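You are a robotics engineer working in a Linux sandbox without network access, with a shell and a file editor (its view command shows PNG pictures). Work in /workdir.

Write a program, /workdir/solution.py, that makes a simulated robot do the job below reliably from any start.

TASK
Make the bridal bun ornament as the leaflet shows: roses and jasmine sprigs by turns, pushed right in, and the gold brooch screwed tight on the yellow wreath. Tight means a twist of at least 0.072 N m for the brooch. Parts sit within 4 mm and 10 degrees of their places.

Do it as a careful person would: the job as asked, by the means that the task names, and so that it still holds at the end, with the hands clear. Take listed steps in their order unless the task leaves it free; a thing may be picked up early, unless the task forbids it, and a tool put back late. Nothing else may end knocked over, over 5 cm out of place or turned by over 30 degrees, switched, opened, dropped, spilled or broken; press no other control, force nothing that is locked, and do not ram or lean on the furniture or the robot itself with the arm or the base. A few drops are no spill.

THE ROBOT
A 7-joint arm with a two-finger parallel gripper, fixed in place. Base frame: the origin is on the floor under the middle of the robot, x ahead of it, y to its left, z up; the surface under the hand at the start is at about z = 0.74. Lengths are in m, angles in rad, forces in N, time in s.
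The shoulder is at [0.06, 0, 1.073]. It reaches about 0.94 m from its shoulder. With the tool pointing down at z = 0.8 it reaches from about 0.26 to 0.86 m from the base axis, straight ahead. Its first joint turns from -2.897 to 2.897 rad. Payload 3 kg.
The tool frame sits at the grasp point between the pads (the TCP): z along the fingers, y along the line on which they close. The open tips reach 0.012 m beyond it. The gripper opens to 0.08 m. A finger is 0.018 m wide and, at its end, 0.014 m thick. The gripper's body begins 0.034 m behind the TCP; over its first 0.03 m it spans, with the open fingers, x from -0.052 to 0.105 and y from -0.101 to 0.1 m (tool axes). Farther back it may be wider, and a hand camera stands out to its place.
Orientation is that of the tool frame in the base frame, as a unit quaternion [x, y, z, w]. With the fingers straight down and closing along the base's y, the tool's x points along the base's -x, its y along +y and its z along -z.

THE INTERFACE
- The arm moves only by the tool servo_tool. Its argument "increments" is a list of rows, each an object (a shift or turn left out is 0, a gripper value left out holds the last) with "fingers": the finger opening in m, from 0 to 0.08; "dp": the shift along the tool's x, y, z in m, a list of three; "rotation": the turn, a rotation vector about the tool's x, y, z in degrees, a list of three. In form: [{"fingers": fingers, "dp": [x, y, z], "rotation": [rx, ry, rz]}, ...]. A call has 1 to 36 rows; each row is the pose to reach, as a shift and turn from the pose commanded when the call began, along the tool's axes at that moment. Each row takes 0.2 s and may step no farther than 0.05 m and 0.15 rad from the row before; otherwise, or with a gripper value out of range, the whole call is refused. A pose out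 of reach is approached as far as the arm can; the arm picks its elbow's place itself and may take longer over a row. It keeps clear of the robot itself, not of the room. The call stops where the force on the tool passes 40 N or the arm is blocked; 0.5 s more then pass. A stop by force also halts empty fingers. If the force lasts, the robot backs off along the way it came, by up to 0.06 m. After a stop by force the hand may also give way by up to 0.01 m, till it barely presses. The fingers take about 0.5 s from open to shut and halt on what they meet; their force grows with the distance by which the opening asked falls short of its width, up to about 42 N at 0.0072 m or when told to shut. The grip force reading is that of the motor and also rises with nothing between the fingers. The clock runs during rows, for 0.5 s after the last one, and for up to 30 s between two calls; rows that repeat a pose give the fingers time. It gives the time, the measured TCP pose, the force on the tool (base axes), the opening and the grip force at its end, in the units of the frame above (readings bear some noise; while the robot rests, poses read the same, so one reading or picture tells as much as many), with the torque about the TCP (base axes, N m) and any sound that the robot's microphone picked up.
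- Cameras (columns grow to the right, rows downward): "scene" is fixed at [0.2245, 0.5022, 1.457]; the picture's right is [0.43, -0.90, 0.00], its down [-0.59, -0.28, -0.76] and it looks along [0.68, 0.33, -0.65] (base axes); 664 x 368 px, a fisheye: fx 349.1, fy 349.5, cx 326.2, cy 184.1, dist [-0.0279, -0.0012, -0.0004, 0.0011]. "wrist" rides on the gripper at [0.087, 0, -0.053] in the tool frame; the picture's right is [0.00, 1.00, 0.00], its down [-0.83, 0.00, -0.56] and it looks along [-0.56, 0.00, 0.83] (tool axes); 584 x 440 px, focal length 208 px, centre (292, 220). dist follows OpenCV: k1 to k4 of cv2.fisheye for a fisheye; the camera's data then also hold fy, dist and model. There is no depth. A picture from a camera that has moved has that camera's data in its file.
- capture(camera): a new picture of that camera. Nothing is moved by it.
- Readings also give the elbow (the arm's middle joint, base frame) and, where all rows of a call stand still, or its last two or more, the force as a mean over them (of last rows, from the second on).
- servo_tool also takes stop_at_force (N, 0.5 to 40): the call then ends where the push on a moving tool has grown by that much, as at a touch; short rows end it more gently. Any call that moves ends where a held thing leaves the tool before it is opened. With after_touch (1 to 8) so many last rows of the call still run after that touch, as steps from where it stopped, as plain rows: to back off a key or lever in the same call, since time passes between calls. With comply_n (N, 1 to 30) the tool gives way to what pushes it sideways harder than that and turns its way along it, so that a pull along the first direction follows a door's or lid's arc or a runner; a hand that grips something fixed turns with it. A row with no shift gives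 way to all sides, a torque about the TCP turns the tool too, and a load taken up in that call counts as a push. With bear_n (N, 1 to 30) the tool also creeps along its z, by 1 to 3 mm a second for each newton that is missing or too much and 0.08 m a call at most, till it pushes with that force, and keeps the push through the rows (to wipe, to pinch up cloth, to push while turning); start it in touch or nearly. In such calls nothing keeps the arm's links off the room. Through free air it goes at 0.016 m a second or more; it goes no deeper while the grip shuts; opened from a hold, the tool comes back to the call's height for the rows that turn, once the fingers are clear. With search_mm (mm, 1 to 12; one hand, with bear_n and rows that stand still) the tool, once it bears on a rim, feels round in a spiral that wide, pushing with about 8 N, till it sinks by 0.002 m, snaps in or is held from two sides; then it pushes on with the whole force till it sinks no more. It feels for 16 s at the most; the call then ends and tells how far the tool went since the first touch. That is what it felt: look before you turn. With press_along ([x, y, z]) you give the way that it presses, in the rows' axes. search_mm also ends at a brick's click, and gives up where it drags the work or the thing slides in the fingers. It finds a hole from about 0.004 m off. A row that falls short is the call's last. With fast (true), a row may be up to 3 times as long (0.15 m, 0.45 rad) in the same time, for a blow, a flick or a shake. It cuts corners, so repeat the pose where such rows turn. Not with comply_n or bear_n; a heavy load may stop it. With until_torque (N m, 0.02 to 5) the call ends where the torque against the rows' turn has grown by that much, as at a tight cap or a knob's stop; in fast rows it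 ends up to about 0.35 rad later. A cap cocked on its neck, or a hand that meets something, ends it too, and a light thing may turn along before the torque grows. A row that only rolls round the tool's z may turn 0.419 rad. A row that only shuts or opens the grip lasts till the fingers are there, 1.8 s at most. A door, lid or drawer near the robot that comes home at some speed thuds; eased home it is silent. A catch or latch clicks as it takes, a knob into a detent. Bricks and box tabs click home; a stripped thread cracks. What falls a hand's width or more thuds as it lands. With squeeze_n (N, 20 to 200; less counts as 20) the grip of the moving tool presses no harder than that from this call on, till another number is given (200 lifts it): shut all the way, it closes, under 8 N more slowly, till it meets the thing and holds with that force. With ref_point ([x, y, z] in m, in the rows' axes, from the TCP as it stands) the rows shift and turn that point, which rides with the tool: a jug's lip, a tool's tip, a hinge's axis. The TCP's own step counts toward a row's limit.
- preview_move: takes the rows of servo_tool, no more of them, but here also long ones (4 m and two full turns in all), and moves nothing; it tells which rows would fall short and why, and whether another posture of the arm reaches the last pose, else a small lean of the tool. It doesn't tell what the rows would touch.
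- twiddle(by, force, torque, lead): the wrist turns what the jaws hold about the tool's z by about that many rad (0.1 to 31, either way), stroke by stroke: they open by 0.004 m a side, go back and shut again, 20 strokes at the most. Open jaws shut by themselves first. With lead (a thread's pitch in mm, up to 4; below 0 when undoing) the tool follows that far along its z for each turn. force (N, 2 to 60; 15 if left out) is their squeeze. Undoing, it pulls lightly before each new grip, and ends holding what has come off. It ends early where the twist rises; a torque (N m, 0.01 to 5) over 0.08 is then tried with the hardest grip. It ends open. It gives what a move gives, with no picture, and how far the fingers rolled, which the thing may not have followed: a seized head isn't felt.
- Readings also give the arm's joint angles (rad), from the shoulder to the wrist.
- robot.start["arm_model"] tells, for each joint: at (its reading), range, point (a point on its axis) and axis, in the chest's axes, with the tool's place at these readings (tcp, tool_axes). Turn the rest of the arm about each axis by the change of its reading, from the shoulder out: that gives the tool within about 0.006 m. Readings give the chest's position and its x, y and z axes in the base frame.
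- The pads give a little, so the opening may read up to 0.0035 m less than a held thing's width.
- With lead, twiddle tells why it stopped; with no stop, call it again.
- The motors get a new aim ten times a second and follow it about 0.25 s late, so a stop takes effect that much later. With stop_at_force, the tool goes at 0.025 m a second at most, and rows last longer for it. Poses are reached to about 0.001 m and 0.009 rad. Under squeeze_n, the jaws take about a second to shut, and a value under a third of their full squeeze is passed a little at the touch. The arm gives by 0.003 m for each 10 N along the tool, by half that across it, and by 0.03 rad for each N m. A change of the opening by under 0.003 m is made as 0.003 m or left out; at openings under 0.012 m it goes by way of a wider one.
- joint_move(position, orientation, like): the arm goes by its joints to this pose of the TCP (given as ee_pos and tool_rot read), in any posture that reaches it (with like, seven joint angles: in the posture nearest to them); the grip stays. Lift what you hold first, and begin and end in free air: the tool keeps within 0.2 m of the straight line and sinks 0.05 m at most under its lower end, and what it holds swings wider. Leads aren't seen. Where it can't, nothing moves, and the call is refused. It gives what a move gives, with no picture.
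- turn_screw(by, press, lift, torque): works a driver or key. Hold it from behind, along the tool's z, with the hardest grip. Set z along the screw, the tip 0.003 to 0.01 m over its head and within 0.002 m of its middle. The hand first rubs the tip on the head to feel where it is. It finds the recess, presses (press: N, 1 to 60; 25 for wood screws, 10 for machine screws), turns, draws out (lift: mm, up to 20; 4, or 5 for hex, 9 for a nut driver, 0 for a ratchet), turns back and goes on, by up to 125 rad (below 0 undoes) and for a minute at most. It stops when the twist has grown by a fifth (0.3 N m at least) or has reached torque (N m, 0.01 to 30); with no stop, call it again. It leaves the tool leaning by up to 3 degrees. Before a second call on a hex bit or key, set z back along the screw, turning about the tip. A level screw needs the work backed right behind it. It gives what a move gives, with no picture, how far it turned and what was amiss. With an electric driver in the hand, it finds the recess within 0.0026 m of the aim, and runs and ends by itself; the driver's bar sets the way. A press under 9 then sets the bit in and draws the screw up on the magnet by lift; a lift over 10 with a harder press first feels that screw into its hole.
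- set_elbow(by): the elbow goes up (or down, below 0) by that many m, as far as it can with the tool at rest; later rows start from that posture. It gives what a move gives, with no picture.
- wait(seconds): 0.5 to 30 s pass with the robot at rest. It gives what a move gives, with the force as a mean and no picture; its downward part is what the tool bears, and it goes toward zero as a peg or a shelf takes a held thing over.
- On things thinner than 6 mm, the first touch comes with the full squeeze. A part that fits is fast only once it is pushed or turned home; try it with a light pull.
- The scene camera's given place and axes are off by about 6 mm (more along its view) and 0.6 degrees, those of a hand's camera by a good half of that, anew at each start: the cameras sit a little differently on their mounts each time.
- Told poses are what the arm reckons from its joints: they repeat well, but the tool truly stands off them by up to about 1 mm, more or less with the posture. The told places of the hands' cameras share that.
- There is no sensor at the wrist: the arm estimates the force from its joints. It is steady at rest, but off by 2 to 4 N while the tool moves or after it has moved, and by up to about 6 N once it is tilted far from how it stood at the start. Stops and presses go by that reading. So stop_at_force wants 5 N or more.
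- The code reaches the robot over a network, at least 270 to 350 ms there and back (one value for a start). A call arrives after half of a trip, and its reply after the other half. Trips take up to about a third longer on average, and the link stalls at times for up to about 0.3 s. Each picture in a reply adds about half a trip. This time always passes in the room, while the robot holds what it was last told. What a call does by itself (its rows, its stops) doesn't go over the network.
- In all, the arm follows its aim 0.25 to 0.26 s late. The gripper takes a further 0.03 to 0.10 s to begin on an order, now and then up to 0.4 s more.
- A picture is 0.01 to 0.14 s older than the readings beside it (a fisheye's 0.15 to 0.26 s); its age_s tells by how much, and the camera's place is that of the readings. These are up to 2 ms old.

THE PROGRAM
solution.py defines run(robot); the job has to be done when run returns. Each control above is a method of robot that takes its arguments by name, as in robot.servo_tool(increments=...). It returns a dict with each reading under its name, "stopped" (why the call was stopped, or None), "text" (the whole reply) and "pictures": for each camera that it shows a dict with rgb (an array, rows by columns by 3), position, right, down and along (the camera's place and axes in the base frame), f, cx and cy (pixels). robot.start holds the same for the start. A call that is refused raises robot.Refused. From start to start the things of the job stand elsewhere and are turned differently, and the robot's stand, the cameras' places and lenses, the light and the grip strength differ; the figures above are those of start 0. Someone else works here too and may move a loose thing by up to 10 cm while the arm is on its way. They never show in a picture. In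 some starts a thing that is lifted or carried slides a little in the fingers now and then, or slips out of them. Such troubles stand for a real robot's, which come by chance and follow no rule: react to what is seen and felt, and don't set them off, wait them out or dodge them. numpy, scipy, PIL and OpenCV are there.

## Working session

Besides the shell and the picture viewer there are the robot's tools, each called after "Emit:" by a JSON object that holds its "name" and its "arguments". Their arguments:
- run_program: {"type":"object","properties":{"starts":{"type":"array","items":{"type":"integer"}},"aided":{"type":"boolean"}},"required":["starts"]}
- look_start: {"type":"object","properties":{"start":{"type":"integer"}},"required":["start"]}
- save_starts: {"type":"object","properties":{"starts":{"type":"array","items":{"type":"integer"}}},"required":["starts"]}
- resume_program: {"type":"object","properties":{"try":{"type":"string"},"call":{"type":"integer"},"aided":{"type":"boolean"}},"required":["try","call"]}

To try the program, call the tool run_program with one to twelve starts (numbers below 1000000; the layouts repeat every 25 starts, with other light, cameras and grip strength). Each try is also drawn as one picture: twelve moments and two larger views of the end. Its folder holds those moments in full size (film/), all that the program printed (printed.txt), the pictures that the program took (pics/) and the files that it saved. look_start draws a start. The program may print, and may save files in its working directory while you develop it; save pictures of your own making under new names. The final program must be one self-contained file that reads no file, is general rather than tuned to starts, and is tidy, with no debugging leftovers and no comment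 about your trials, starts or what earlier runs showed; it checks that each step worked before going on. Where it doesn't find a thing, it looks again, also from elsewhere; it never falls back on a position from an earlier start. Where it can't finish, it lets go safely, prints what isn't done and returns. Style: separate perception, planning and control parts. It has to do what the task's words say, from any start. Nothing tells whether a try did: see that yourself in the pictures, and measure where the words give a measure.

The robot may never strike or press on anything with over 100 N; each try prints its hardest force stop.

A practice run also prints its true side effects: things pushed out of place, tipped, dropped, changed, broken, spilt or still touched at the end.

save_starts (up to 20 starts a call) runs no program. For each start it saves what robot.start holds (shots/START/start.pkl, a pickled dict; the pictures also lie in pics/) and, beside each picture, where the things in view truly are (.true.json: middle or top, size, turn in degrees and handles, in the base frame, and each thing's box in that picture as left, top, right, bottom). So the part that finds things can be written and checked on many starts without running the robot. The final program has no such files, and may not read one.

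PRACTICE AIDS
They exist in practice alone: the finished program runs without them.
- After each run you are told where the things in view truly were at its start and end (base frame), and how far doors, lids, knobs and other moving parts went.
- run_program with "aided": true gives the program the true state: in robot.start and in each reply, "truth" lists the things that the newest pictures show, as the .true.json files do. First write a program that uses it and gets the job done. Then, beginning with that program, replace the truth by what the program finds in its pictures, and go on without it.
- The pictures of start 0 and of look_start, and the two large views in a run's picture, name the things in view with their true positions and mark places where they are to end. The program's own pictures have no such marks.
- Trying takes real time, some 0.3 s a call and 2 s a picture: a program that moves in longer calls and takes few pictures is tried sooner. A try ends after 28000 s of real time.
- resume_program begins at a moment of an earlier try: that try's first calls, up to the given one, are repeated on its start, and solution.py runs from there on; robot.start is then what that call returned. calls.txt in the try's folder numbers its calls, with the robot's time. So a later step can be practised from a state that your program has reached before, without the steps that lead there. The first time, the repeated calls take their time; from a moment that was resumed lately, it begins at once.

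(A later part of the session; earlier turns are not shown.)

Emit:
{"name": "run_program", "arguments": {"starts": [100,101,102,103,104,105,106,107,108,109,110,111]}}

```text
start 100: the program ran to its end; ended at 1330 s after 548 calls; force stops 0; side effects: none; picture: runs/055_start100/film.png
truly, at the start (base frame, m): rose pin middle [0.274, 0.438, 0.766], turned -33.0 degrees; jasmine sprig middle [0.467, 0.449, 0.78], turned -5.0 degrees; rose pin middle [0.142, 0.662, 0.765], turned -47.0 degrees; jasmine sprig middle [0.334, 0.783, 0.749], turned 102.0 degrees; rose pin middle [0.098, 0.724, 0.757], turned -12.0 degrees; jasmine sprig middle [0.28, 0.787, 0.765], turned -144.0 degrees; rose pin middle [0.527, 0.3, 0.765], turned -171.0 degrees; jasmine sprig middle [0.398, 0.413, 0.778], turned -86.0 degrees; rose pin middle [0.23, 0.828, 0.765], turned 6.0 degrees; jasmine sprig middle [0.471, 0.32, 0.765], turned -56.0 degrees; crown wreath middle [0.177, 0.739, 0.768], turned -45.0 degrees; brooch middle [0.563, 0.354, 0.771], turned 135.0 degrees; bun pad middle [0.379, 0.552, 0.793], turned -45.0 degrees; bun board middle [0.372, 0.544, 0.759], turned -45.0 degrees
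truly, at the end (base frame, m): rose pin middle [0.359, 0.51, 0.81], turned 153.0 degrees; jasmine sprig middle [0.349, 0.584, 0.81], turned -25.0 degrees; rose pin middle [0.374, 0.597, 0.81], turned 14.0 degrees; jasmine sprig middle [0.426, 0.543, 0.81], turned -171.0 degrees; rose pin middle [0.413, 0.518, 0.81], turned -2.0 degrees; jasmine sprig middle [0.339, 0.531, 0.811], turned -1.0 degrees; rose pin middle [0.422, 0.571, 0.81], turned 110.0 degrees; jasmine sprig middle [0.387, 0.505, 0.81], turned 36.0 degrees; rose pin middle [0.335, 0.559, 0.81], turned -96.0 degrees; jasmine sprig middle [0.402, 0.591, 0.81], turned 93.0 degrees; crown wreath middle [0.38, 0.55, 0.821], turned -45.0 degrees; brooch middle [0.381, 0.551, 0.836], turned -99.0 degrees; bun pad middle [0.381, 0.551, 0.793], turned -46.0 degrees; bun board middle [0.372, 0.545, 0.759], turned -45.0 degrees; bun ornament leaflet middle [0.559, 0.745, 0.873], turned -44.0 degrees
The ornament is finished.

start 101: the program ran to its end; ended at 1307 s after 538 calls; force stops 0; side effects: none; picture: runs/055_start101/film.png
truly, at the start (base frame, m): rose pin middle [0.725, 0.285, 0.753], turned 166.0 degrees; jasmine sprig middle [0.475, 0.407, 0.765], turned 52.0 degrees; rose pin middle [0.327, 0.72, 0.778], turned -44.0 degrees; jasmine sprig middle [0.511, 0.662, 0.766], turned 54.0 degrees; rose pin middle [0.275, 0.433, 0.766], turned 154.0 degrees; jasmine sprig middle [0.297, 0.725, 0.765], turned -54.0 degrees; rose pin middle [0.416, 0.322, 0.756], turned -95.0 degrees; jasmine sprig middle [0.355, 0.344, 0.749], turned -171.0 degrees; rose pin middle [0.342, 0.39, 0.749], turned 79.0 degrees; jasmine sprig middle [0.507, 0.306, 0.765], turned -161.0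 degrees; crown wreath middle [0.213, 0.704, 0.768], turned -45.0 degrees; brooch middle [0.598, 0.318, 0.771], turned 135.0 degrees; bun pad middle [0.414, 0.516, 0.793], turned -45.0 degrees; bun board middle [0.407, 0.509, 0.759], turned -45.0 degrees
truly, at the end (base frame, m): rose pin middle [0.368, 0.523, 0.81], turned 2.0 degrees; jasmine sprig middle [0.436, 0.554, 0.81], turned 54.0 degrees; rose pin middle [0.408, 0.561, 0.81], turned -31.0 degrees; jasmine sprig middle [0.419, 0.469, 0.81], turned 80.0 degrees; rose pin middle [0.445, 0.48, 0.81], turned 75.0 degrees; jasmine sprig middle [0.371, 0.496, 0.811], turned 22.0 degrees; rose pin middle [0.455, 0.534, 0.81], turned -128.0 degrees; jasmine sprig middle [0.382, 0.548, 0.81], turned 150.0 degrees; rose pin middle [0.391, 0.474, 0.81], turned -33.0 degrees; jasmine sprig middle [0.458, 0.505, 0.811], turned -173.0 degrees; crown wreath middle [0.413, 0.515, 0.821], turned -96.0 degrees; brooch middle [0.413, 0.514, 0.836], turned -76.0 degrees; bun pad middle [0.413, 0.514, 0.793], turned -47.0 degrees; bun board middle [0.407, 0.509, 0.759], turned -45.0 degrees; bun ornament leaflet middle [0.603, 0.736, 0.873], turned -55.0 degrees
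The ornament is finished.

start 102: the program ran to its end; ended at 1392 s after 568 calls; force stops 0; side effects: none; picture: runs/055_start102/film.png
truly, at the start (base frame, m): rose pin middle [0.653, 0.366, 0.756], turned 10.0 degrees; jasmine sprig middle [0.548, 0.437, 0.765], turned 124.0 degrees; rose pin middle [0.293, 0.436, 0.749], turned 49.0 degrees; jasmine sprig middle [0.402, 0.747, 0.765], turned -37.0 degrees; rose pin middle [0.367, 0.694, 0.765], turned -140.0 degrees; jasmine sprig middle [0.308, 0.717, 0.765], turned -16.0 degrees; rose pin middle [0.405, 0.321, 0.753], turned 28.0 degrees; jasmine sprig middle [0.4, 0.406, 0.766], turned 83.0 degrees; rose pin middle [0.458, 0.689, 0.765], turned -131.0 degrees; jasmine sprig middle [0.51, 0.366, 0.765], turned -125.0 degrees; crown wreath middle [0.213, 0.774, 0.768], turned -45.0 degrees; brooch middle [0.598, 0.389, 0.771], turned 135.0 degrees
truly, at the end (base frame, m): rose pin middle [0.457, 0.604, 0.81], turned -59.0 degrees; jasmine sprig middle [0.418, 0.54, 0.81], turned -103.0 degrees; rose pin middle [0.369, 0.596, 0.81], turned -76.0 degrees; jasmine sprig middle [0.459, 0.576, 0.81], turned 142.0 degrees; rose pin middle [0.41, 0.632, 0.81], turned -175.0 degrees; jasmine sprig middle [0.372, 0.568, 0.81], turned -5.0 degrees; rose pin middle [0.391, 0.546, 0.81], turned 117.0 degrees; jasmine sprig middle [0.384, 0.621, 0.811], turned -169.0 degrees; rose pin middle [0.445, 0.551, 0.81], turned -125.0 degrees; jasmine sprig middle [0.438, 0.626, 0.811], turned -135.0 degrees; crown wreath middle [0.414, 0.585, 0.821], turned 84.0 degrees; brooch middle [0.414, 0.586, 0.836], turned -145.0 degrees; bun pad middle [0.414, 0.586, 0.793], turned -49.0 degrees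; bun board middle [0.407, 0.58, 0.759], turned -45.0 degrees; bun ornament leaflet middle [0.595, 0.789, 0.873], turned -51.0 degrees
Trying again: the rose is not in the fingers.
Trying again: the rose is not in the fingers.
Trying again: the rose is not where it was.
The ornament is finished.

start 103: the program ran to its end; ended at 1319 s after 547 calls; force stops 0; side effects: none; picture: runs/055_start103/film.png
truly, at the start (base frame, m): rose pin middle [0.324, 0.452, 0.753], turned -65.0 degrees; jasmine sprig middle [0.467, 0.52, 0.78], turned -5.0 degrees; rose pin middle [0.371, 0.825, 0.753], turned 84.0 degrees; jasmine sprig middle [0.318, 0.732, 0.765], turned 122.0 degrees; rose pin middle [0.271, 0.572, 0.765], turned -160.0 degrees; jasmine sprig middle [0.304, 0.82, 0.765], turned -37.0 degrees; rose pin middle [0.508, 0.362, 0.765], turned 48.0 degrees; jasmine sprig middle [0.391, 0.439, 0.757], turned -97.0 degrees; rose pin middle [0.506, 0.651, 0.756], turned 44.0 degrees; jasmine sprig middle [0.446, 0.379, 0.765], turned 151.0 degrees; crown wreath middle [0.177, 0.81, 0.768], turned -45.0 degrees; brooch middle [0.563, 0.424, 0.771], turned 135.0 degrees
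truly, at the end (base frame, m): rose pin middle [0.375, 0.666, 0.81], turned 71.0 degrees; jasmine sprig middle [0.349, 0.654, 0.81], turned 29.0 degrees; rose pin middle [0.411, 0.586, 0.81], turned -28.0 degrees; jasmine sprig middle [0.338, 0.602, 0.811], turned -13.0 degrees; rose pin middle [0.356, 0.58, 0.81], turned -63.0 degrees; jasmine sprig middle [0.425, 0.61, 0.811], turned 152.0 degrees; rose pin middle [0.422, 0.639, 0.81], turned 110.0 degrees; jasmine sprig middle [0.384, 0.574, 0.81], turned 18.0 degrees; rose pin middle [0.335, 0.63, 0.81], turned 52.0 degrees; jasmine sprig middle [0.404, 0.66, 0.812], turned -137.0 degrees; crown wreath middle [0.38, 0.62, 0.821], turned 151.0 degrees; brooch middle [0.38, 0.62, 0.836], turned 177.0 degrees; bun pad middle [0.38, 0.62, 0.793], turned -48.0 degrees; bun board middle [0.372, 0.615, 0.759], turned -45.0 degrees; bun ornament leaflet middle [0.597, 0.81, 0.873], turned -34.0 degrees
Trying again: the jasmine is not in the fingers.
The ornament is finished.

start 104: the program ran to its end; ended at 1233 s after 510 calls; force stops 0; side effects: none; picture: runs/055_start104/film.png
truly, at the start (base frame, m): rose pin middle [0.579, 0.29, 0.765], turned -174.0 degrees; jasmine sprig middle [0.523, 0.411, 0.765], turned 149.0 degrees; rose pin middle [0.359, 0.483, 0.765], turned -105.0 degrees; jasmine sprig middle [0.425, 0.694, 0.765], turned 156.0 degrees; rose pin middle [0.155, 0.803, 0.764], turned 176.0 degrees; jasmine sprig middle [0.364, 0.782, 0.757], turned 154.0 degrees; rose pin middle [0.688, 0.386, 0.765], turned -138.0 degrees; jasmine sprig middle [0.544, 0.366, 0.765], turned -118.0 degrees; rose pin middle [0.419, 0.347, 0.749], turned 2.0 degrees; jasmine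 sprig middle [0.441, 0.311, 0.766], turned 112.0 degrees; crown wreath middle [0.248, 0.739, 0.768], turned -45.0 degrees; brooch middle [0.634, 0.354, 0.771], turned 135.0 degrees
truly, at the end (base frame, m): rose pin middle [0.405, 0.575, 0.81], turned -81.0 degrees; jasmine sprig middle [0.424, 0.596, 0.81], turned 143.0 degrees; rose pin middle [0.452, 0.603, 0.81], turned 170.0 degrees; jasmine sprig middle [0.478, 0.591, 0.81], turned 77.0 degrees; rose pin middle [0.472, 0.517, 0.81], turned 152.0 degrees; jasmine sprig middle [0.444, 0.511, 0.81], turned 104.0 degrees; rose pin middle [0.418, 0.521, 0.81], turned -72.0 degrees; jasmine sprig middle [0.491, 0.539, 0.81], turned 176.0 degrees; rose pin middle [0.493, 0.567, 0.81], turned 130.0 degrees; jasmine sprig middle [0.403, 0.546, 0.811], turned 20.0 degrees; crown wreath middle [0.447, 0.557, 0.821], turned -46.0 degrees; brooch middle [0.448, 0.557, 0.836], turned -166.0 degrees; bun pad middle [0.448, 0.557, 0.793], turned -59.0 degrees; bun board middle [0.443, 0.545, 0.759], turned -45.0 degrees; bun ornament leaflet middle [0.651, 0.717, 0.873], turned -47.0 degrees
The ornament is finished.

start 105: the program ran to its end; ended at 1296 s after 550 calls; force stops 0; side effects: none; picture: runs/055_start105/film.png
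truly, at the start (base frame, m): rose pin middle [0.405, 0.742, 0.749], turned 67.0 degrees; jasmine sprig middle [0.518, 0.404, 0.765], turned 167.0 degrees; rose pin middle [0.01, 0.742, 0.764], turned 158.0 degrees; jasmine sprig middle [0.439, 0.669, 0.749], turned -47.0 degrees; rose pin middle [0.15, 0.491, 0.764], turned 16.0 degrees; jasmine sprig middle [0.309, 0.846, 0.749], turned 171.0 degrees; rose pin middle [0.505, 0.277, 0.765], turned -15.0 degrees; jasmine sprig middle [0.429, 0.277, 0.766], turned -80.0 degrees; rose pin middle [0.095, 0.643, 0.764], turned 132.0 degrees; jasmine sprig middle [0.454, 0.315, 0.765], turned 142.0 degrees; crown wreath middle [0.177, 0.739, 0.768], turned -45.0 degrees; brooch middle [0.563, 0.354, 0.771], turned 135.0 degrees; bun pad middle [0.379, 0.552, 0.793], turned -45.0 degrees; bun board middle [0.372, 0.544, 0.759], turned -45.0 degrees
truly, at the end (base frame, m): rose pin middle [0.406, 0.514, 0.81], turned -136.0 degrees; jasmine sprig middle [0.421, 0.538, 0.81], turned 179.0 degrees; rose pin middle [0.419, 0.566, 0.81], turned 9.0 degrees; jasmine sprig middle [0.4, 0.588, 0.81], turned -31.0 degrees; rose pin middle [0.372, 0.595, 0.81], turned -3.0 degrees; jasmine sprig middle [0.379, 0.503, 0.811], turned 131.0 degrees; rose pin middle [0.351, 0.509, 0.81], turned -108.0 degrees; jasmine sprig middle [0.346, 0.584, 0.81], turned 177.0 degrees; rose pin middle [0.33, 0.56, 0.81], turned 105.0 degrees; jasmine sprig middle [0.333, 0.532, 0.81], turned 27.0 degrees; crown wreath middle [0.375, 0.549, 0.821], turned -49.0 degrees; brooch middle [0.376, 0.549, 0.836], turned -165.0 degrees; bun pad middle [0.376, 0.549, 0.793], turned -50.0 degrees; bun board middle [0.372, 0.545, 0.759], turned -45.0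 degrees; bun ornament leaflet middle [0.569, 0.766, 0.873], turned -40.0 degrees
Trying again: the brooch is not in the fingers.
The ornament is finished.

start 106: the program ran to its end; ended at 1448 s after 595 calls; force stops 0; side effects: none; picture: runs/055_start106/film.png
truly, at the start (base frame, m): rose pin middle [0.712, 0.378, 0.765], turned -141.0 degrees; jasmine sprig middle [0.503, 0.457, 0.765], turned -94.0 degrees; rose pin middle [0.304, 0.477, 0.764], turned -75.0 degrees; jasmine sprig middle [0.392, 0.731, 0.765], turned -120.0 degrees; rose pin middle [0.223, 0.661, 0.765], turned -48.0 degrees; jasmine sprig middle [0.318, 0.725, 0.765], turned -36.0 degrees; rose pin middle [0.302, 0.612, 0.765], turned 91.0 degrees; jasmine sprig middle [0.437, 0.327, 0.766], turned -55.0 degrees; rose pin middle [0.369, 0.449, 0.756], turned -131.0 degrees; jasmine sprig middle [0.556, 0.298, 0.765], turned -144.0 degrees; crown wreath middle [0.248, 0.739, 0.768], turned -45.0 degrees; brooch middle [0.634, 0.354, 0.771], turned 135.0 degrees
truly, at the end (base frame, m): rose pin middle [0.423, 0.509, 0.81], turned -36.0 degrees; jasmine sprig middle [0.477, 0.584, 0.811], turned -101.0 degrees; rose pin middle [0.478, 0.509, 0.81], turned -41.0 degrees; jasmine sprig middle [0.494, 0.532, 0.811], turned -176.0 degrees; rose pin middle [0.45, 0.593, 0.81], turned -141.0 degrees; jasmine sprig middle [0.406, 0.533, 0.811], turned -15.0 degrees; rose pin middle [0.494, 0.561, 0.81], turned 39.0 degrees; jasmine sprig middle [0.423, 0.584, 0.811], turned -67.0 degrees; rose pin middle [0.406, 0.561, 0.81], turned 10.0 degrees; jasmine sprig middle [0.45, 0.5, 0.81], turned -57.0 degrees; crown wreath middle [0.45, 0.546, 0.821],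 turned -141.0 degrees; brooch middle [0.45, 0.547, 0.836], turned -136.0 degrees; bun pad middle [0.45, 0.547, 0.793], turned -54.0 degrees; bun board middle [0.443, 0.545, 0.759], turned -45.0 degrees; bun ornament leaflet middle [0.653, 0.73, 0.873], turned -37.0 degrees
Trying again: the jasmine has moved.
Trying again: the rose is not in the fingers.
Trying again: the jasmine is not where it was.
Trying again: the jasmine is not in the fingers.
Trying again: the jasmine is not in the fingers.
The ornament is finished.

start 107: the program ran to its end; ended at 1451 s after 569 calls; force stops 0; side effects: none; picture: runs/055_start107/film.png
truly, at the start (base frame, m): rose pin middle [0.291, 0.429, 0.762], turned -45.0 degrees; jasmine sprig middle [0.503, 0.414, 0.78], turned -5.0 degrees; rose pin middle [0.321, 0.4, 0.764], turned 9.0 degrees; jasmine sprig middle [0.367, 0.744, 0.766], turned 76.0 degrees; rose pin middle [0.412, 0.307, 0.749], turned -109.0 degrees; jasmine sprig middle [0.32, 0.737, 0.765], turned 23.0 degrees; rose pin middle [0.699, 0.23, 0.766], turned -164.0 degrees; jasmine sprig middle [0.445, 0.34, 0.765], turned 78.0 degrees; rose pin middle [0.08, 0.735, 0.749], turned -145.0 degrees; jasmine sprig middle [0.443, 0.274, 0.752], turned 31.0 degrees; crown wreath middle [0.213, 0.704, 0.768], turned -45.0 degrees; brooch middle [0.598, 0.318, 0.771], turned 135.0 degrees
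truly, at the end (base frame, m): rose pin middle [0.37, 0.525, 0.81], turned 79.0 degrees; jasmine sprig middle [0.459, 0.501, 0.81], turned -20.0 degrees; rose pin middle [0.412, 0.559, 0.81], turned 0.0 degrees; jasmine sprig middle [0.417, 0.467, 0.81], turned 170.0 degrees; rose pin middle [0.444, 0.477, 0.81], turned 168.0 degrees; jasmine sprig middle [0.44, 0.551, 0.811], turned -149.0 degrees; rose pin middle [0.389, 0.474, 0.81], turned 179.0 degrees; jasmine sprig middle [0.371, 0.497, 0.81], turned -66.0 degrees; rose pin middle [0.458, 0.53, 0.81], turned -127.0 degrees; jasmine sprig middle [0.386, 0.549, 0.811], turned -126.0 degrees; crown wreath middle [0.414, 0.514, 0.821], turned -101.0 degrees; brooch middle [0.415, 0.513, 0.836], turned -96.0 degrees; bun pad middle [0.415, 0.513, 0.793], turned -51.0 degrees; bun board middle [0.407, 0.509, 0.759], turned -45.0 degrees; bun ornament leaflet middle [0.615, 0.716, 0.873], turned -39.0 degrees
Trying again: the jasmine is not in the fingers.
The ornament is finished.

start 108: the program ran to its end; ended at 1597 s after 629 calls; force stops 0; side effects: none; picture: runs/055_start108/film.png
truly, at the start (base frame, m): rose pin middle [0.551, 0.302, 0.765], turned 70.0 degrees; jasmine sprig middle [0.487, 0.443, 0.765], turned 21.0 degrees; rose pin middle [0.476, 0.737, 0.753], turned 172.0 degrees; jasmine sprig middle [0.411, 0.814, 0.749], turned 111.0 degrees; rose pin middle [0.167, 0.573, 0.764], turned 112.0 degrees; jasmine sprig middle [0.285, 0.793, 0.765], turned -12.0 degrees; rose pin middle [0.279, 0.684, 0.765], turned -156.0 degrees; jasmine sprig middle [0.448, 0.345, 0.764], turned -57.0 degrees; rose pin middle [0.343, 0.674, 0.765], turned -170.0 degrees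; jasmine sprig middle [0.496, 0.349, 0.761], turned -97.0 degrees; crown wreath middle [0.213, 0.774, 0.768], turned -45.0 degrees; brooch middle [0.598, 0.389, 0.771], turned 135.0 degrees; bun pad middle [0.414, 0.587, 0.793], turned -45.0 degrees; bun board middle [0.407, 0.58, 0.759], turned -45.0 degrees
truly, at the end (base frame, m): rose pin middle [0.461, 0.604, 0.81], turned 106.0 degrees; jasmine sprig middle [0.392, 0.633, 0.811], turned 107.0 degrees; rose pin middle [0.385, 0.558, 0.81], turned 107.0 degrees; jasmine sprig middle [0.446, 0.628, 0.811], turned 169.0 degrees; rose pin middle [0.373, 0.611, 0.81], turned -121.0 degrees; jasmine sprig middle [0.458, 0.575, 0.81], turned 138.0 degrees; rose pin middle [0.44, 0.554, 0.81], turned -139.0 degrees; jasmine sprig middle [0.37, 0.583, 0.811], turned -131.0 degrees; rose pin middle [0.419, 0.64, 0.81], turned 172.0 degrees; jasmine sprig middle [0.412, 0.547, 0.811], turned -74.0 degrees; crown wreath middle [0.415, 0.593, 0.821], turned -148.0 degrees; brooch middle [0.416, 0.593, 0.836], turned -62.0 degrees; bun pad middle [0.416, 0.593, 0.793], turned -59.0 degrees; bun board middle [0.407, 0.58, 0.759], turned -45.0 degrees; bun ornament leaflet middle [0.595, 0.785, 0.873], turned -51.0 degrees
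Trying again: the rose is not in the fingers.
Trying again: the jasmine is not where it was.
The ornament is finished.

start 109: the program ran to its end; ended at 1907 s after 804 calls; force stops 0; side effects: none; picture: runs/055_start109/film.png
truly, at the start (base frame, m): rose pin middle [0.553, 0.16, 0.765], turned -123.0 degrees; jasmine sprig middle [0.495, 0.386, 0.765], turned -138.0 degrees; rose pin middle [0.161, 0.692, 0.764], turned -11.0 degrees; jasmine sprig middle [0.411, 0.679, 0.749], turned -97.0 degrees; rose pin middle [0.17, 0.469, 0.766], turned -129.0 degrees; jasmine sprig middle [0.294, 0.608, 0.78], turned 155.0 degrees; rose pin middle [0.449, 0.301, 0.78], turned -158.0 degrees; jasmine sprig middle [0.376, 0.265, 0.749], turned -149.0 degrees; rose pin middle [0.374, 0.621, 0.765], turned 161.0 degrees; jasmine sprig middle [0.521, 0.228, 0.765], turned 164.0 degrees; crown wreath middle [0.213, 0.633, 0.768], turned -45.0 degrees; brooch middle [0.598, 0.247, 0.771], turned 135.0 degrees; bun pad middle [0.414, 0.445, 0.793], turned -45.0 degrees; bun board middle [0.407, 0.438, 0.759], turned -45.0 degrees
truly, at the end (base frame, m): rose pin middle [0.404, 0.489, 0.81], turned -97.0 degrees; jasmine sprig middle [0.432, 0.485, 0.81], turned -122.0 degrees; rose pin middle [0.453, 0.465, 0.81], turned 9.0 degrees; jasmine sprig middle [0.458, 0.437, 0.81], turned 158.0 degrees; rose pin middle [0.446, 0.411, 0.81], turned 48.0 degrees; jasmine sprig middle [0.371, 0.421, 0.811], turned -118.0 degrees; rose pin middle [0.366, 0.449, 0.81], turned -173.0 degrees; jasmine sprig middle [0.42, 0.398, 0.81], turned 15.0 degrees; rose pin middle [0.392, 0.401, 0.81], turned 45.0 degrees; jasmine sprig middle [0.379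, 0.475, 0.811], turned -36.0 degrees; crown wreath middle [0.412, 0.442, 0.821], turned 28.0 degrees; brooch middle [0.412, 0.443, 0.836], turned -65.0 degrees; bun pad middle [0.412, 0.443, 0.793], turned -43.0 degrees; bun board middle [0.407, 0.438, 0.759], turned -45.0 degrees; bun ornament leaflet middle [0.588, 0.66, 0.873], turned -48.0 degrees
Trying again: the rose is not in the fingers.
Trying again: the rose is not in the fingers.
Trying again: the rose has slid in the fingers.
Trying again: the rose has slid in the fingers.
Trying again: the rose has slid in the fingers.
Trying again: the rose has slid in the fingers.
Trying again: the rose is not in the fingers.
Trying again: the jasmine is not in the fingers.
Trying again: the jasmine does not go in.
Trying again: the jasmine is not where it was.
Trying again: the jasmine has moved.
Trying again: the brooch is not in the fingers.
Not done: 1 x rose not fitted.

start 110: the program ran to its end; ended at 1891 s after 799 calls; force stops 0; side effects: none; picture: runs/055_start110/film.png
truly, at the start (base frame, m): rose pin middle [0.389, 0.378, 0.765], turned -154.0 degrees; jasmine sprig middle [0.434, 0.441, 0.765], turned 156.0 degrees; rose pin middle [0.194, 0.554, 0.765], turned -176.0 degrees; jasmine sprig middle [0.288, 0.688, 0.765], turned 178.0 degrees; rose pin middle [0.316, 0.417, 0.766], turned -48.0 degrees; jasmine sprig middle [0.275, 0.781, 0.765], turned -41.0 degrees; rose pin middle [0.385, 0.68, 0.765], turned 152.0 degrees; jasmine sprig middle [0.435, 0.344, 0.765], turned 80.0 degrees; rose pin middle [0.119, 0.811, 0.753], turned 93.0 degrees; jasmine sprig middle [0.499, 0.345, 0.765], turned 46.0 degrees; crown wreath middle [0.177, 0.739, 0.768], turned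 -45.0 degrees; brooch middle [0.563, 0.354, 0.771], turned 135.0 degrees; bun pad middle [0.379, 0.552, 0.793], turned -45.0 degrees
truly, at the end (base frame, m): rose pin middle [0.352, 0.512, 0.81], turned -32.0 degrees; jasmine sprig middle [0.401, 0.59, 0.81], turned -114.0 degrees; rose pin middle [0.407, 0.515, 0.81], turned -136.0 degrees; jasmine sprig middle [0.38, 0.505, 0.81], turned -59.0 degrees; rose pin middle [0.374, 0.597, 0.81], turned -171.0 degrees; jasmine sprig middle [0.347, 0.587, 0.81], turned -31.0 degrees; rose pin middle [0.42, 0.568, 0.81], turned -131.0 degrees; jasmine sprig middle [0.422, 0.54, 0.81], turned 153.0 degrees; rose pin middle [0.332, 0.562, 0.81], turned -167.0 degrees; jasmine sprig middle [0.334, 0.534, 0.811], turned -101.0 degrees; crown wreath middle [0.377, 0.55, 0.821], turned -50.0 degrees; brooch middle [0.377, 0.551, 0.836], turned -169.0 degrees; bun pad middle [0.377, 0.551, 0.793], turned -50.0 degrees; bun board middle [0.372, 0.545, 0.759], turned -45.0 degrees; bun ornament leaflet middle [0.575, 0.739, 0.873], turned -38.0 degrees
Trying again: the fingers miss the jasmine.
Trying again: the jasmine is not where it was.
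Trying again: the jasmine is not in the fingers.
Trying again: the jasmine is not in the fingers.
Trying again: the jasmine is not in the fingers.
Trying again: the jasmine has slid in the fingers.
Trying again: the jasmine is not where it was.
The ornament is finished.

start 111: the program ran to its end; ended at 1187 s after 490 calls; force stops 0; side effects: none; picture: runs/055_start111/film.png
truly, at the start (base frame, m): rose pin middle [0.588, 0.392, 0.765], turned 141.0 degrees; jasmine sprig middle [0.467, 0.449, 0.78], turned -5.0 degrees; rose pin middle [0.151, 0.626, 0.765], turned 115.0 degrees; jasmine sprig middle [0.282, 0.662, 0.765], turned -94.0 degrees; rose pin middle [0.23, 0.798, 0.765], turned -7.0 degrees; jasmine sprig middle [0.318, 0.749, 0.778], turned -68.0 degrees; rose pin middle [0.434, 0.658, 0.754], turned 87.0 degrees; jasmine sprig middle [0.414, 0.396, 0.78], turned -125.0 degrees; rose pin middle [0.25, 0.46, 0.749], turned 175.0 degrees; jasmine sprig middle [0.413, 0.344, 0.757], turned -27.0 degrees; crown wreath middle [0.177, 0.739, 0.768], turned -45.0 degrees; brooch middle [0.563, 0.354, 0.771], turned 135.0 degrees
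truly, at the end (base frame, m): rose pin middle [0.375, 0.598, 0.81], turned -136.0 degrees; jasmine sprig middle [0.425, 0.543, 0.81], turned 7.0 degrees; rose pin middle [0.423, 0.571, 0.81], turned 169.0 degrees; jasmine sprig middle [0.386, 0.506, 0.81], turned -66.0 degrees; rose pin middle [0.412, 0.518, 0.81], turned 78.0 degrees; jasmine sprig middle [0.339, 0.534, 0.811], turned 62.0 degrees; rose pin middle [0.358, 0.512, 0.81], turned -147.0 degrees; jasmine sprig middle [0.35, 0.586, 0.81], turned -126.0 degrees; rose pin middle [0.335, 0.562, 0.81], turned -51.0 degrees; jasmine sprig middle [0.404, 0.592, 0.81], turned -156.0 degrees; crown wreath middle [0.38, 0.552, 0.821], turned -116.0 degrees; brooch middle [0.381, 0.552, 0.836], turned -83.0 degrees; bun pad middle [0.381, 0.552, 0.793], turned -48.0 degrees; bun board middle [0.372, 0.545, 0.759], turned -45.0 degrees; bun ornament leaflet middle [0.533, 0.744, 0.873], turned -45.0 degrees
The ornament is finished.
```

View /workdir/runs/055_start109/film.png

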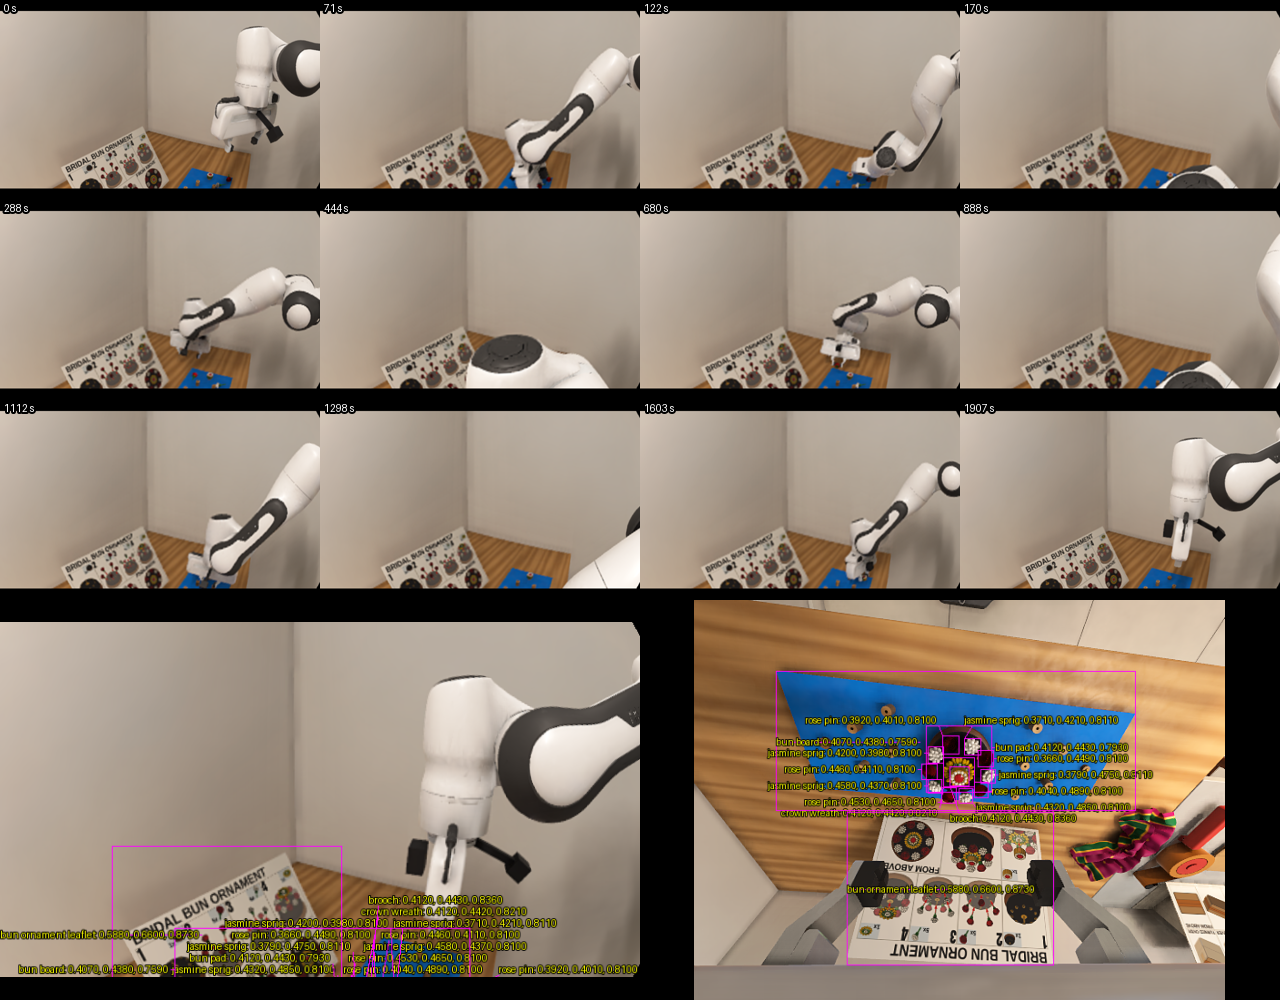

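```bash
cd /workdir && ls runs/055_start109 && ls runs/055_start109/pics | wc -l && head -30 runs/055_start109/calls.txt | cut -c1-200 && cat dev/rt.py
```

```text
calls.txt
film
film.png
pics
printed.txt
solution.py
480
1 0.2 s capture
2 3.3 s servo_tool
3 3.6 s capture
4 7.5 s servo_tool
5 7.8 s capture
6 11.3 s servo_tool
7 11.7 s capture
8 15.5 s servo_tool
9 15.9 s capture
10 20.2 s servo_tool
11 20.6 s capture
12 24.8 s servo_tool
13 25.2 s capture
14 27.9 s servo_tool
15 28.2 s capture
16 32.1 s servo_tool
17 32.4 s capture
18 50.2 s servo_tool
19 50.6 s capture
20 52.6 s servo_tool
21 53.0 s capture
22 58.1 s servo_tool
23 60.4 s servo_tool
24 60.8 s capture
25 65.6 s servo_tool
26 67.3 s servo_tool
27 69.2 s wait
28 71.3 s servo_tool
29 74.2 s servo_tool
30 74.5 s capture
# runtime dev helpers: loads src, logs views and calls
exec(open('/workdir/dev/lib.py').read())
import traceback
LOG=[];DBG=open('dbg.txt','w');T0=time.time();ST={}
def dbg(*a): print(*a,file=DBG,flush=True)
def mm(v,d=1): return str(np.round(np.array(v)*1000,d).tolist() if d else np.round(np.array(v)*1000).astype(int).tolist()).replace(' ','')
def caller(skip=('follow','slide','travel','go_to','look','_v','set_fingers','_note','call','<listcomp>','feel_to','_feel','close_ups')):
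    f=sys._getframe(1)
    while f.f_code.co_name in skip: f=f.f_back
    return f.f_code.co_name
def truth_err(p,truth,R=np.eye(3)):
    if not truth or not any(p.kind in t['name'] for t in truth): return ''
    e,dt,tt=match(p,truth);return f'TRUE err {mm(e@R/1000)} dtilt {dt:.0f} ({tt})'
def _v(self):
    reply=self.robot.capture(camera='wrist')
    v=View(reply['pictures']['wrist'],self.camera,self.pose,self.opening)
    J=ST.get('job');B=J and J.scout.bench
    o={'pictures':{'wrist':reply['pictures']['wrist']},'truth':reply.get('truth'),'last':{k:x for k,x in self.reply.items() if k not in('truth','pictures')},'held':self.held and (self.held.kind,self.held.centre,self.held.axis),
       'bun':B and B.bun,'board':B and B.board,'taken':J and dict(J.scout.taken),'loose':J and [(p.kind,p.centre,p.axis) for p in J.scout.loose]}
    v.n=len(LOG);v.truth=reply.get('truth');LOG.append((caller(),o))
    dbg('  view',v.n,caller())
    return v
Rig.view=_v
_n=Rig.note
def _note(self,r):
    _n(self,r);self.reply=r
    extra=[l for l in r.get('text','').split('\n') if l.split(':')[0] not in r and l.strip()] if hasattr(self,'began') else ''
    self.began=1;aim=getattr(self,'aim',None);e=''
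    if aim is not None: d=np.linalg.inv(self.pose)@aim;e=f'err {mm(d[:3,3])} {np.degrees(norm(rotvec_of(d[:3,:3]))):.1f}'
    dbg(f"  {r['clock']:.1f} {caller()} w{self.opening*1000:.1f}/{self.squeeze} F{mm(np.array(r['force'])/1000,0)} {e}",(r.get('stopped') or '')[:90],r.get('sound',''),r.get('fingers rolled',''),extra or '')
Rig.note=_note
_fo=Rig.follow
def follow(self,poses,*a,**k):
    self.aim=poses[-1]
    try: return _fo(self,poses,*a,**k)
    finally: self.aim=None
Rig.follow=follow
def gname(g):
    h=getattr(g,'held',g)
    return 'a%.0f'%np.degrees(np.arctan2(-h.axis[0],-h.axis[2]))+('k%.0f'%np.degrees(np.arcsin(-h.axis[1])) if abs(h.axis[1])>.02 else '')+'d%.0f'%(h.centre[2]*1000)
def clock(): return f"{ST['job'].rig.reply['clock']:.0f}s v{len(LOG)}"
_go=Job.go_to
def go_to(self,options,*a):
    p=_go(self,options,*a);B=self.scout.bench;tilt=round(np.degrees(angle_between(p.part.axis,UP)));lean=round(np.degrees(angle_between(p.pose[:3,2],-UP)))
    if isinstance(p,Pick): dbg(clock(),'TAKE',p.part.kind,mm(local(B.board,p.part.centre),0),'tilt',tilt,gname(p.grip),f'c{p.cost:.1f} lean {lean}',truth_err(p.part,LOG[-1][1]['truth']))
    else: dbg(clock(),caller(('go_to',)).upper(),p.seat if p.seat is not None else mm(local(B.board,p.part.centre),0),'tilt',tilt,f'c{p.cost:.1f} lean {lean} back {norm(p.back)*1000:.0f}')
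    return p
Job.go_to=go_to
_gl=glimpse;_fp=fit_pin
def fit_pin(*a,**k):
    r=_fp(*a,**k);ST.setdefault('fit',[]).append(r);return r
_sb=slide_between
def slide_between(a,b,h,*o):
    r=_sb(a,b,h,*o);dbg(' slide',b.n,r if r is None else mm(r),truth_err(h.moved(b.tool),b.truth,b.tool[:3,:3]));return r
def glimpse(view,bench,part,others):
    r=_gl(view,bench,part,others);s='';q=r
    if part.kind in PIN_KINDS: f=ST['fit'][-1];q=f[0];s='%.2f %.2f'%f[1:3]
    T=np.linalg.inv(view.tool)
    if q: s+=f' d{mm((q.centre-part.centre)@view.tool[:3,:3])} {gname(part.moved(T))}>{gname(q.moved(T))}'
    dbg(' glimpse',view.n,'held' if isinstance(view,PinchedView) else 'hover','ok' if r else 'NONE',s,truth_err(part,view.truth,view.tool[:3,:3]))
    return r
_pb=Scout.place_bun
def place_bun(self,views,guess):
    r=_pb(self,views,guess);d=np.linalg.inv(guess)@self.bench.bun
    dbg(' bun',len(views),r and (mm(d[:3,3]),round(float(np.degrees(np.arctan2(d[1,0],d[0,0]))),1)),bun_err(self.bench.bun,views),ST.pop('fb',''));return r
def bun_err(b,views):
    t=[t for v in views for t in v.truth or [] if 'pad' in t['name']]
    return f"E{mm(b[:2,3]-t[-1]['centre'][:2])}{(np.degrees(np.arctan2(b[1,0],b[0,0]))-t[-1]['yaw']+90)%180-90:.1f}" if t and b is not None else 'none'
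_fb=fit_blooms
def fit_blooms(views,*a):
    r=_fb(views,*a);ST['fb']='blooms '+bun_err(r,views);return r
Scout.place_bun=place_bun
_cs=Scout.check_seats
def check_seats(self,*a):
    was=set(self.taken);r=_cs(self,*a)
    dbg(clock(),'SEATS',' '.join(f'{k}:{v*1000:.1f}'+('~%.1f'%(norm(self.aside[k])*1000) if norm(self.aside.get(k,0*UP))>.002 else '') for k,v in self.taken.items()),'GONE %s'%(was-set(self.taken)) if was-set(self.taken) else '')
    return r
Scout.check_seats=check_seats
_tw=Rig.twist
def twist(self):
    r=_tw(self);ST.setdefault('tw',[]).append('%.2f'%r);return r
Rig.twist=twist
_st=Job.screw_tight
def screw_tight(self):
    _st(self);dbg(clock(),'TWISTS',*ST.pop('tw',[]))
Job.screw_tight=screw_tight
_sv=Scout.survey
def survey(self):
    _sv(self);dbg(clock(),'SURVEY missing',self.missing())
Scout.survey=survey
def _si(self,*a): dbg(clock(),'SETBACK',*a)
Setback.__init__=_si
def save(scout):
    for k in range(0,len(LOG),40): pickle.dump(LOG[k:k+40],open(f'log{k//40:02d}.pkl','wb'))
    if scout.bench: pickle.dump(({k:v for k,v in vars(scout.bench).items() if k!='fixtures'},[dict(kind=p.kind,centre=p.centre,axis=p.axis) for p in scout.loose],vars(scout.rig.camera),{k:v for k,v in scout.rig.robot.start.items() if k!='pictures'}),open('world.pkl','wb'))
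_ji=Job.__init__
def _init(self,robot): _ji(self,robot);ST['job']=self
Job.__init__=_init
_run=run;MAX_SETBACKS=14;MAX_STEPS=75
def run(robot):
    try: _run(robot)
    finally:
        j=ST['job'];save(j.scout);dbg(clock(),'END real',round(time.time()-T0),'cpu',round(time.process_time()),'taken',len(j.scout.taken),'tight',j.tight)
def resumed(robot,run,view):
    w=pickle.load(open(f'/workdir/runs/{run}/world.pkl','rb'));o=getlog(run)[view][1]
    for k,v in w[3].items(): robot.start.setdefault(k,v)
    j=Job(robot);s=j.scout;s.bench=Bench(**{**w[0],'bun':o['bun'],'board':o['board']});s.loose=[Part(*p) for p in o['loose']];s.taken=dict.fromkeys(o['taken'],0.) if isinstance(o['taken'],set) else o['taken'];s.calibrated=True;vars(j.rig.camera).update(w[2])
    return j
def go_on(robot,run,view):
    j=resumed(robot,run,view)
    try: j.work();j.leave()
    finally: save(j.scout);dbg(clock(),'END real',round(time.time()-T0),'cpu',round(time.process_time()),'taken',len(j.scout.taken),'tight',j.tight)
```

```bash
cd /workdir && cat src/10_view.py | sed -n 1,175p
```

```text
# =============================================================================
# Perception
# =============================================================================

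class Camera:
    """What is learnt of the wrist camera in a run and shared by all its views: how far it
    truly sits off its told place, and how it renders the table and the board."""

    def __init__(self):
        self.correction = np.eye(4)
        self.wood = np.array([190.0, 140.0, 80.0])
        self.blue = np.array([15.0, 105.0, 200.0])

    def learn_colours(self, view, board):
        grid = np.stack(np.meshgrid(np.linspace(-1, 1, 40), np.linspace(-1, 1, 20), [0.0]), -1)
        grid = grid.reshape(-1, 3)
        rim = grid[np.abs(grid).max(1) == 1] * [*(BOARD_HALF + 0.04), 0] - BOARD_THICK * UP
        self.wood = np.median(view.sample(carry(board, rim)), 0)
        self.blue = np.median(view.sample(carry(board, grid * [*BOARD_HALF, 0])), 0)

    def unclipped(self, rgb):
        """The picture with the red restored where brightly lit wood has run out of it."""
        red, green, blue = np.moveaxis(rgb, -1, 0)
        wooden = (red > 242) & (np.abs(blue / (green + 1) - self.wood[2] / self.wood[1]) < 0.16)
        red = np.where(wooden, np.maximum(red, green * self.wood[0] / self.wood[1]), red)
        return np.stack([red, green, blue], -1)

    def tints(self, rgb):
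        """How green, red, white, yellow and wooden each pixel is, from 0 to 1; how like a stalk
        (green, or else a thin dark line) and how like gold, which mirrors the board and the light."""
        level = np.median(rgb[is_blue(rgb), 2]) / self.blue[2] if is_blue(rgb).sum() > 5000 else 1.0
        rgb = self.unclipped(rgb) / np.clip(level, 0.6, 1.5)
        off_plane = np.cross(self.blue, self.wood)
        off_plane /= off_plane[1]
        unmix = np.linalg.pinv(np.array([self.wood, self.blue]))
        wood, blue = np.moveaxis(rgb @ unmix, -1, 0)
        rgb = rgb * 140.0 / self.wood[1]
        excess = rgb @ off_plane
        r, g, b = np.moveaxis(rgb, -1, 0)
        grey = np.minimum(wood, blue / 0.5)
        tints = {"green": excess / (0.2 * g + 16) * ramp(g / (r + 1), 0.85, 1.0),
                 "red": ramp((r - 1.9 * g + 25) / (r + g + 20), 0.1, 0.55) * ramp(
                     (r + 25) / (b + 5), 1.2, 1.8),
                 "white": ramp(grey, 0.12, 0.45) * ramp(blue / (np.abs(wood) + 0.02), 0.14, 0.3),
                 "yellow": ramp(excess, 8, 25) * ramp(r / (g + 1), 0.95, 1.1),
                 "wood": ramp(wood, 0.1, 0.2) * ramp(-np.abs(blue) / (np.abs(wood) + 0.02), -0.2, -0.12)
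                 * ramp(-np.abs(excess), -18, -12)}
        round_it = cv2.morphologyEx(np.float32(r + b), cv2.MORPH_CLOSE, np.ones((5, 5)))
        thin = ramp(1 - (r + b + 20) / (round_it + 20), 0.15, 0.5) * (1 - tints["white"])
        tints["stalk"] = np.maximum(tints["green"], 0.6 * thin)
        tints["gold"] = np.maximum(ramp(excess / (g + 20), 0.04, 0.11) * (0.6 + 0.4 * (r > 0.95 * g)),
                                   0.6 * tints["white"])
        return {name: np.clip(tint, 0, 1).astype(np.float32) for name, tint in tints.items()}


def ramp(value, low, high):
    return np.clip((value - low) / (high - low), 0.0, 1.0)


class View:
    """A picture of the wrist camera with the means to measure in it."""

    def __init__(self, picture, camera, tool, opening):
        self.rgb = np.asarray(picture["rgb"], np.float32)
        axes = np.column_stack([picture["right"], picture["down"], picture["along"]])
        self.told = frame(Rotation.from_matrix(axes).as_matrix(), picture["position"])
        self.focal = float(picture["f"])
        self.middle = np.array([picture["cx"], picture["cy"]]) - 0.5
        self.camera, self.tool, self.opening = camera, tool, opening
        self.backdrop = None

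    @property
    def pose(self):
        return self.told @ self.camera.correction

    @cached_property
    def tints(self):
        return self.camera.tints(self.rgb)

    @property
    def eye(self):
        return self.pose[:3, 3]

    def project(self, points):
        inner = local(self.pose, points)
        return self.middle + self.focal * inner[..., :2] / np.maximum(inner[..., 2:], 1e-3)

    def rays(self, pixels):
        flat = (np.asarray(pixels, float) - self.middle) / self.focal
        return unit(np.concatenate([flat, np.ones_like(flat[..., :1])], -1)) @ self.pose[:3, :3].T

    def on_level(self, pixels, height):
        """Where the pixels' rays meet a level plane."""
        rays, eye = self.rays(pixels), self.eye
        return eye + rays * (height - eye[2]) / np.minimum(rays[..., 2:], -1e-3)

    def at_pixels(self, pixels, image=None):
        image = self.rgb if image is None else image
        where = [pixels[..., 1], pixels[..., 0]]
        if image.ndim == 2:
            return ndimage.map_coordinates(image, where, order=1, mode="nearest")
        return np.stack([self.at_pixels(pixels, image[..., k]) for k in range(image.shape[2])], -1)

    def sample(self, points, image=None):
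        return self.at_pixels(self.project(points), image)

    def shows(self, points):
        """Which points fall in the picture and are not behind the hand."""
        pixels = self.project(points)
        inside = np.all((pixels > 3) & (pixels < np.array(self.rgb.shape[1::-1]) - 4), axis=-1)
        eye = local(self.tool, self.eye)
        return inside & ~hand_hides(eye, local(self.tool, points), self.opening)


class PinchedView(View):
    """A view for measuring a soft part that the fingers narrow to a share of its width."""

    def __init__(self, view, share):
        vars(self).update(vars(view))
        self.share, self.opening = share, view.opening / share

    def project(self, points):
        return super().project(carry(self.tool, local(self.tool, points) * [1.0, self.share, 1.0]))


def hand_hides(eye, points, opening):
    """Which points (tool frame) the fingers or the gripper's body hide from the camera."""
    low, high = hand_boxes(opening)
    way = (points - eye)[..., None, :]
    way = np.where(np.abs(way) < 1e-9, 1e-9, way)
    first = (low[:SIGHT_BOXES] - 0.001 - eye) / way
    second = (high[:SIGHT_BOXES] + 0.001 - eye) / way
    enter, leave = np.minimum(first, second).max(-1), np.maximum(first, second).min(-1)
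    return np.any((enter < leave) & (enter < 1.0) & (leave > 0.0), axis=-1)


def is_blue(rgb):
    red, green, blue = np.moveaxis(rgb, -1, 0)
    return (blue > 1.9 * red + 8) & (blue > 1.15 * green) & (green > red)


def find_board(view):
    """The board's frame and whether all of it shows; (None, False) if none of it does."""
    mask = cv2.morphologyEx(is_blue(view.rgb).astype(np.uint8), cv2.MORPH_OPEN, np.ones((3, 3)))
    count, labels, stats, _ = cv2.connectedComponentsWithStats(mask)
    top = TABLE_Z + BOARD_THICK
    for label in sorted(range(1, count), key=lambda k: -stats[k, cv2.CC_STAT_AREA])[:3]:
        points = view.on_level(np.argwhere(labels == label)[:, ::-1], top)
        corners = cv2.boxPoints(cv2.minAreaRect(np.float32(points[:, :2] * 1000))) / 1000
        long_side, short_side = sorted(np.diff(corners[:3], axis=0), key=lambda s: -norm(s))
        size, middle = norm(np.array([long_side, short_side])), corners.mean(0)
        if len(points) < 400 or norm(middle) > 1.2 or np.any(size > 2 * BOARD_HALF + 0.2):
            continue
        yaw = np.arctan2(long_side[1], long_side[0])
        if heading(yaw + np.pi / 2)[:2] @ middle < 0:
            yaw += np.pi
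        whole = np.all(np.abs(size - 2 * BOARD_HALF) < 0.03)
        return frame(turn(yaw * UP), [*middle, top]), bool(whole)
    return None, False


def find_circle(view, centre, normal, radius, reach, contrast, slant=60.0):
    """The middle of a round edge near `centre`, in the circle's plane, or None. `contrast` weighs the
    colours so that the inside is brighter than the outside; `slant` (degrees) is the most oblique sight to trust."""
    first, second = across(normal)
    angles = np.linspace(0, 2 * np.pi, 32, endpoint=False)
    spokes = np.column_stack([np.cos(angles), np.sin(angles)])
    plane = np.array([first, second])
    if not view.shows(centre + radius * spokes @ plane).all():
        return None
    if angle_between(view.eye - centre, normal) > np.radians(slant):
        return None
    step = 0.00025
    half = int((radius + reach + 0.003) / step)
    grid = np.stack(np.meshgrid(*[np.arange(-half, half + 1) * step] * 2, indexing="ij"), -1)
```

```bash
cd /workdir && ls runs/055_start109/pics | tail -12; python - <<'E'
import glob,cv2,numpy as np
fs=sorted(glob.glob('runs/055_start109/pics/*wrist.png'))
print(len(fs))
sel=[fs[i] for i in (-2,-3,-4,-5,-8,-9)]
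ims=[cv2.imread(f) for f in sel]
cv2.imwrite('pics/m1.png',np.vstack([np.hstack(ims[:3]),np.hstack(ims[3:])]))
E
```

```text
817_wrist.json
817_wrist.png
819_wrist.json
819_wrist.png
821_wrist.json
821_wrist.png
865_wrist.json
865_wrist.png
867_wrist.json
867_wrist.png
869_wrist.json
869_wrist.png
239
```

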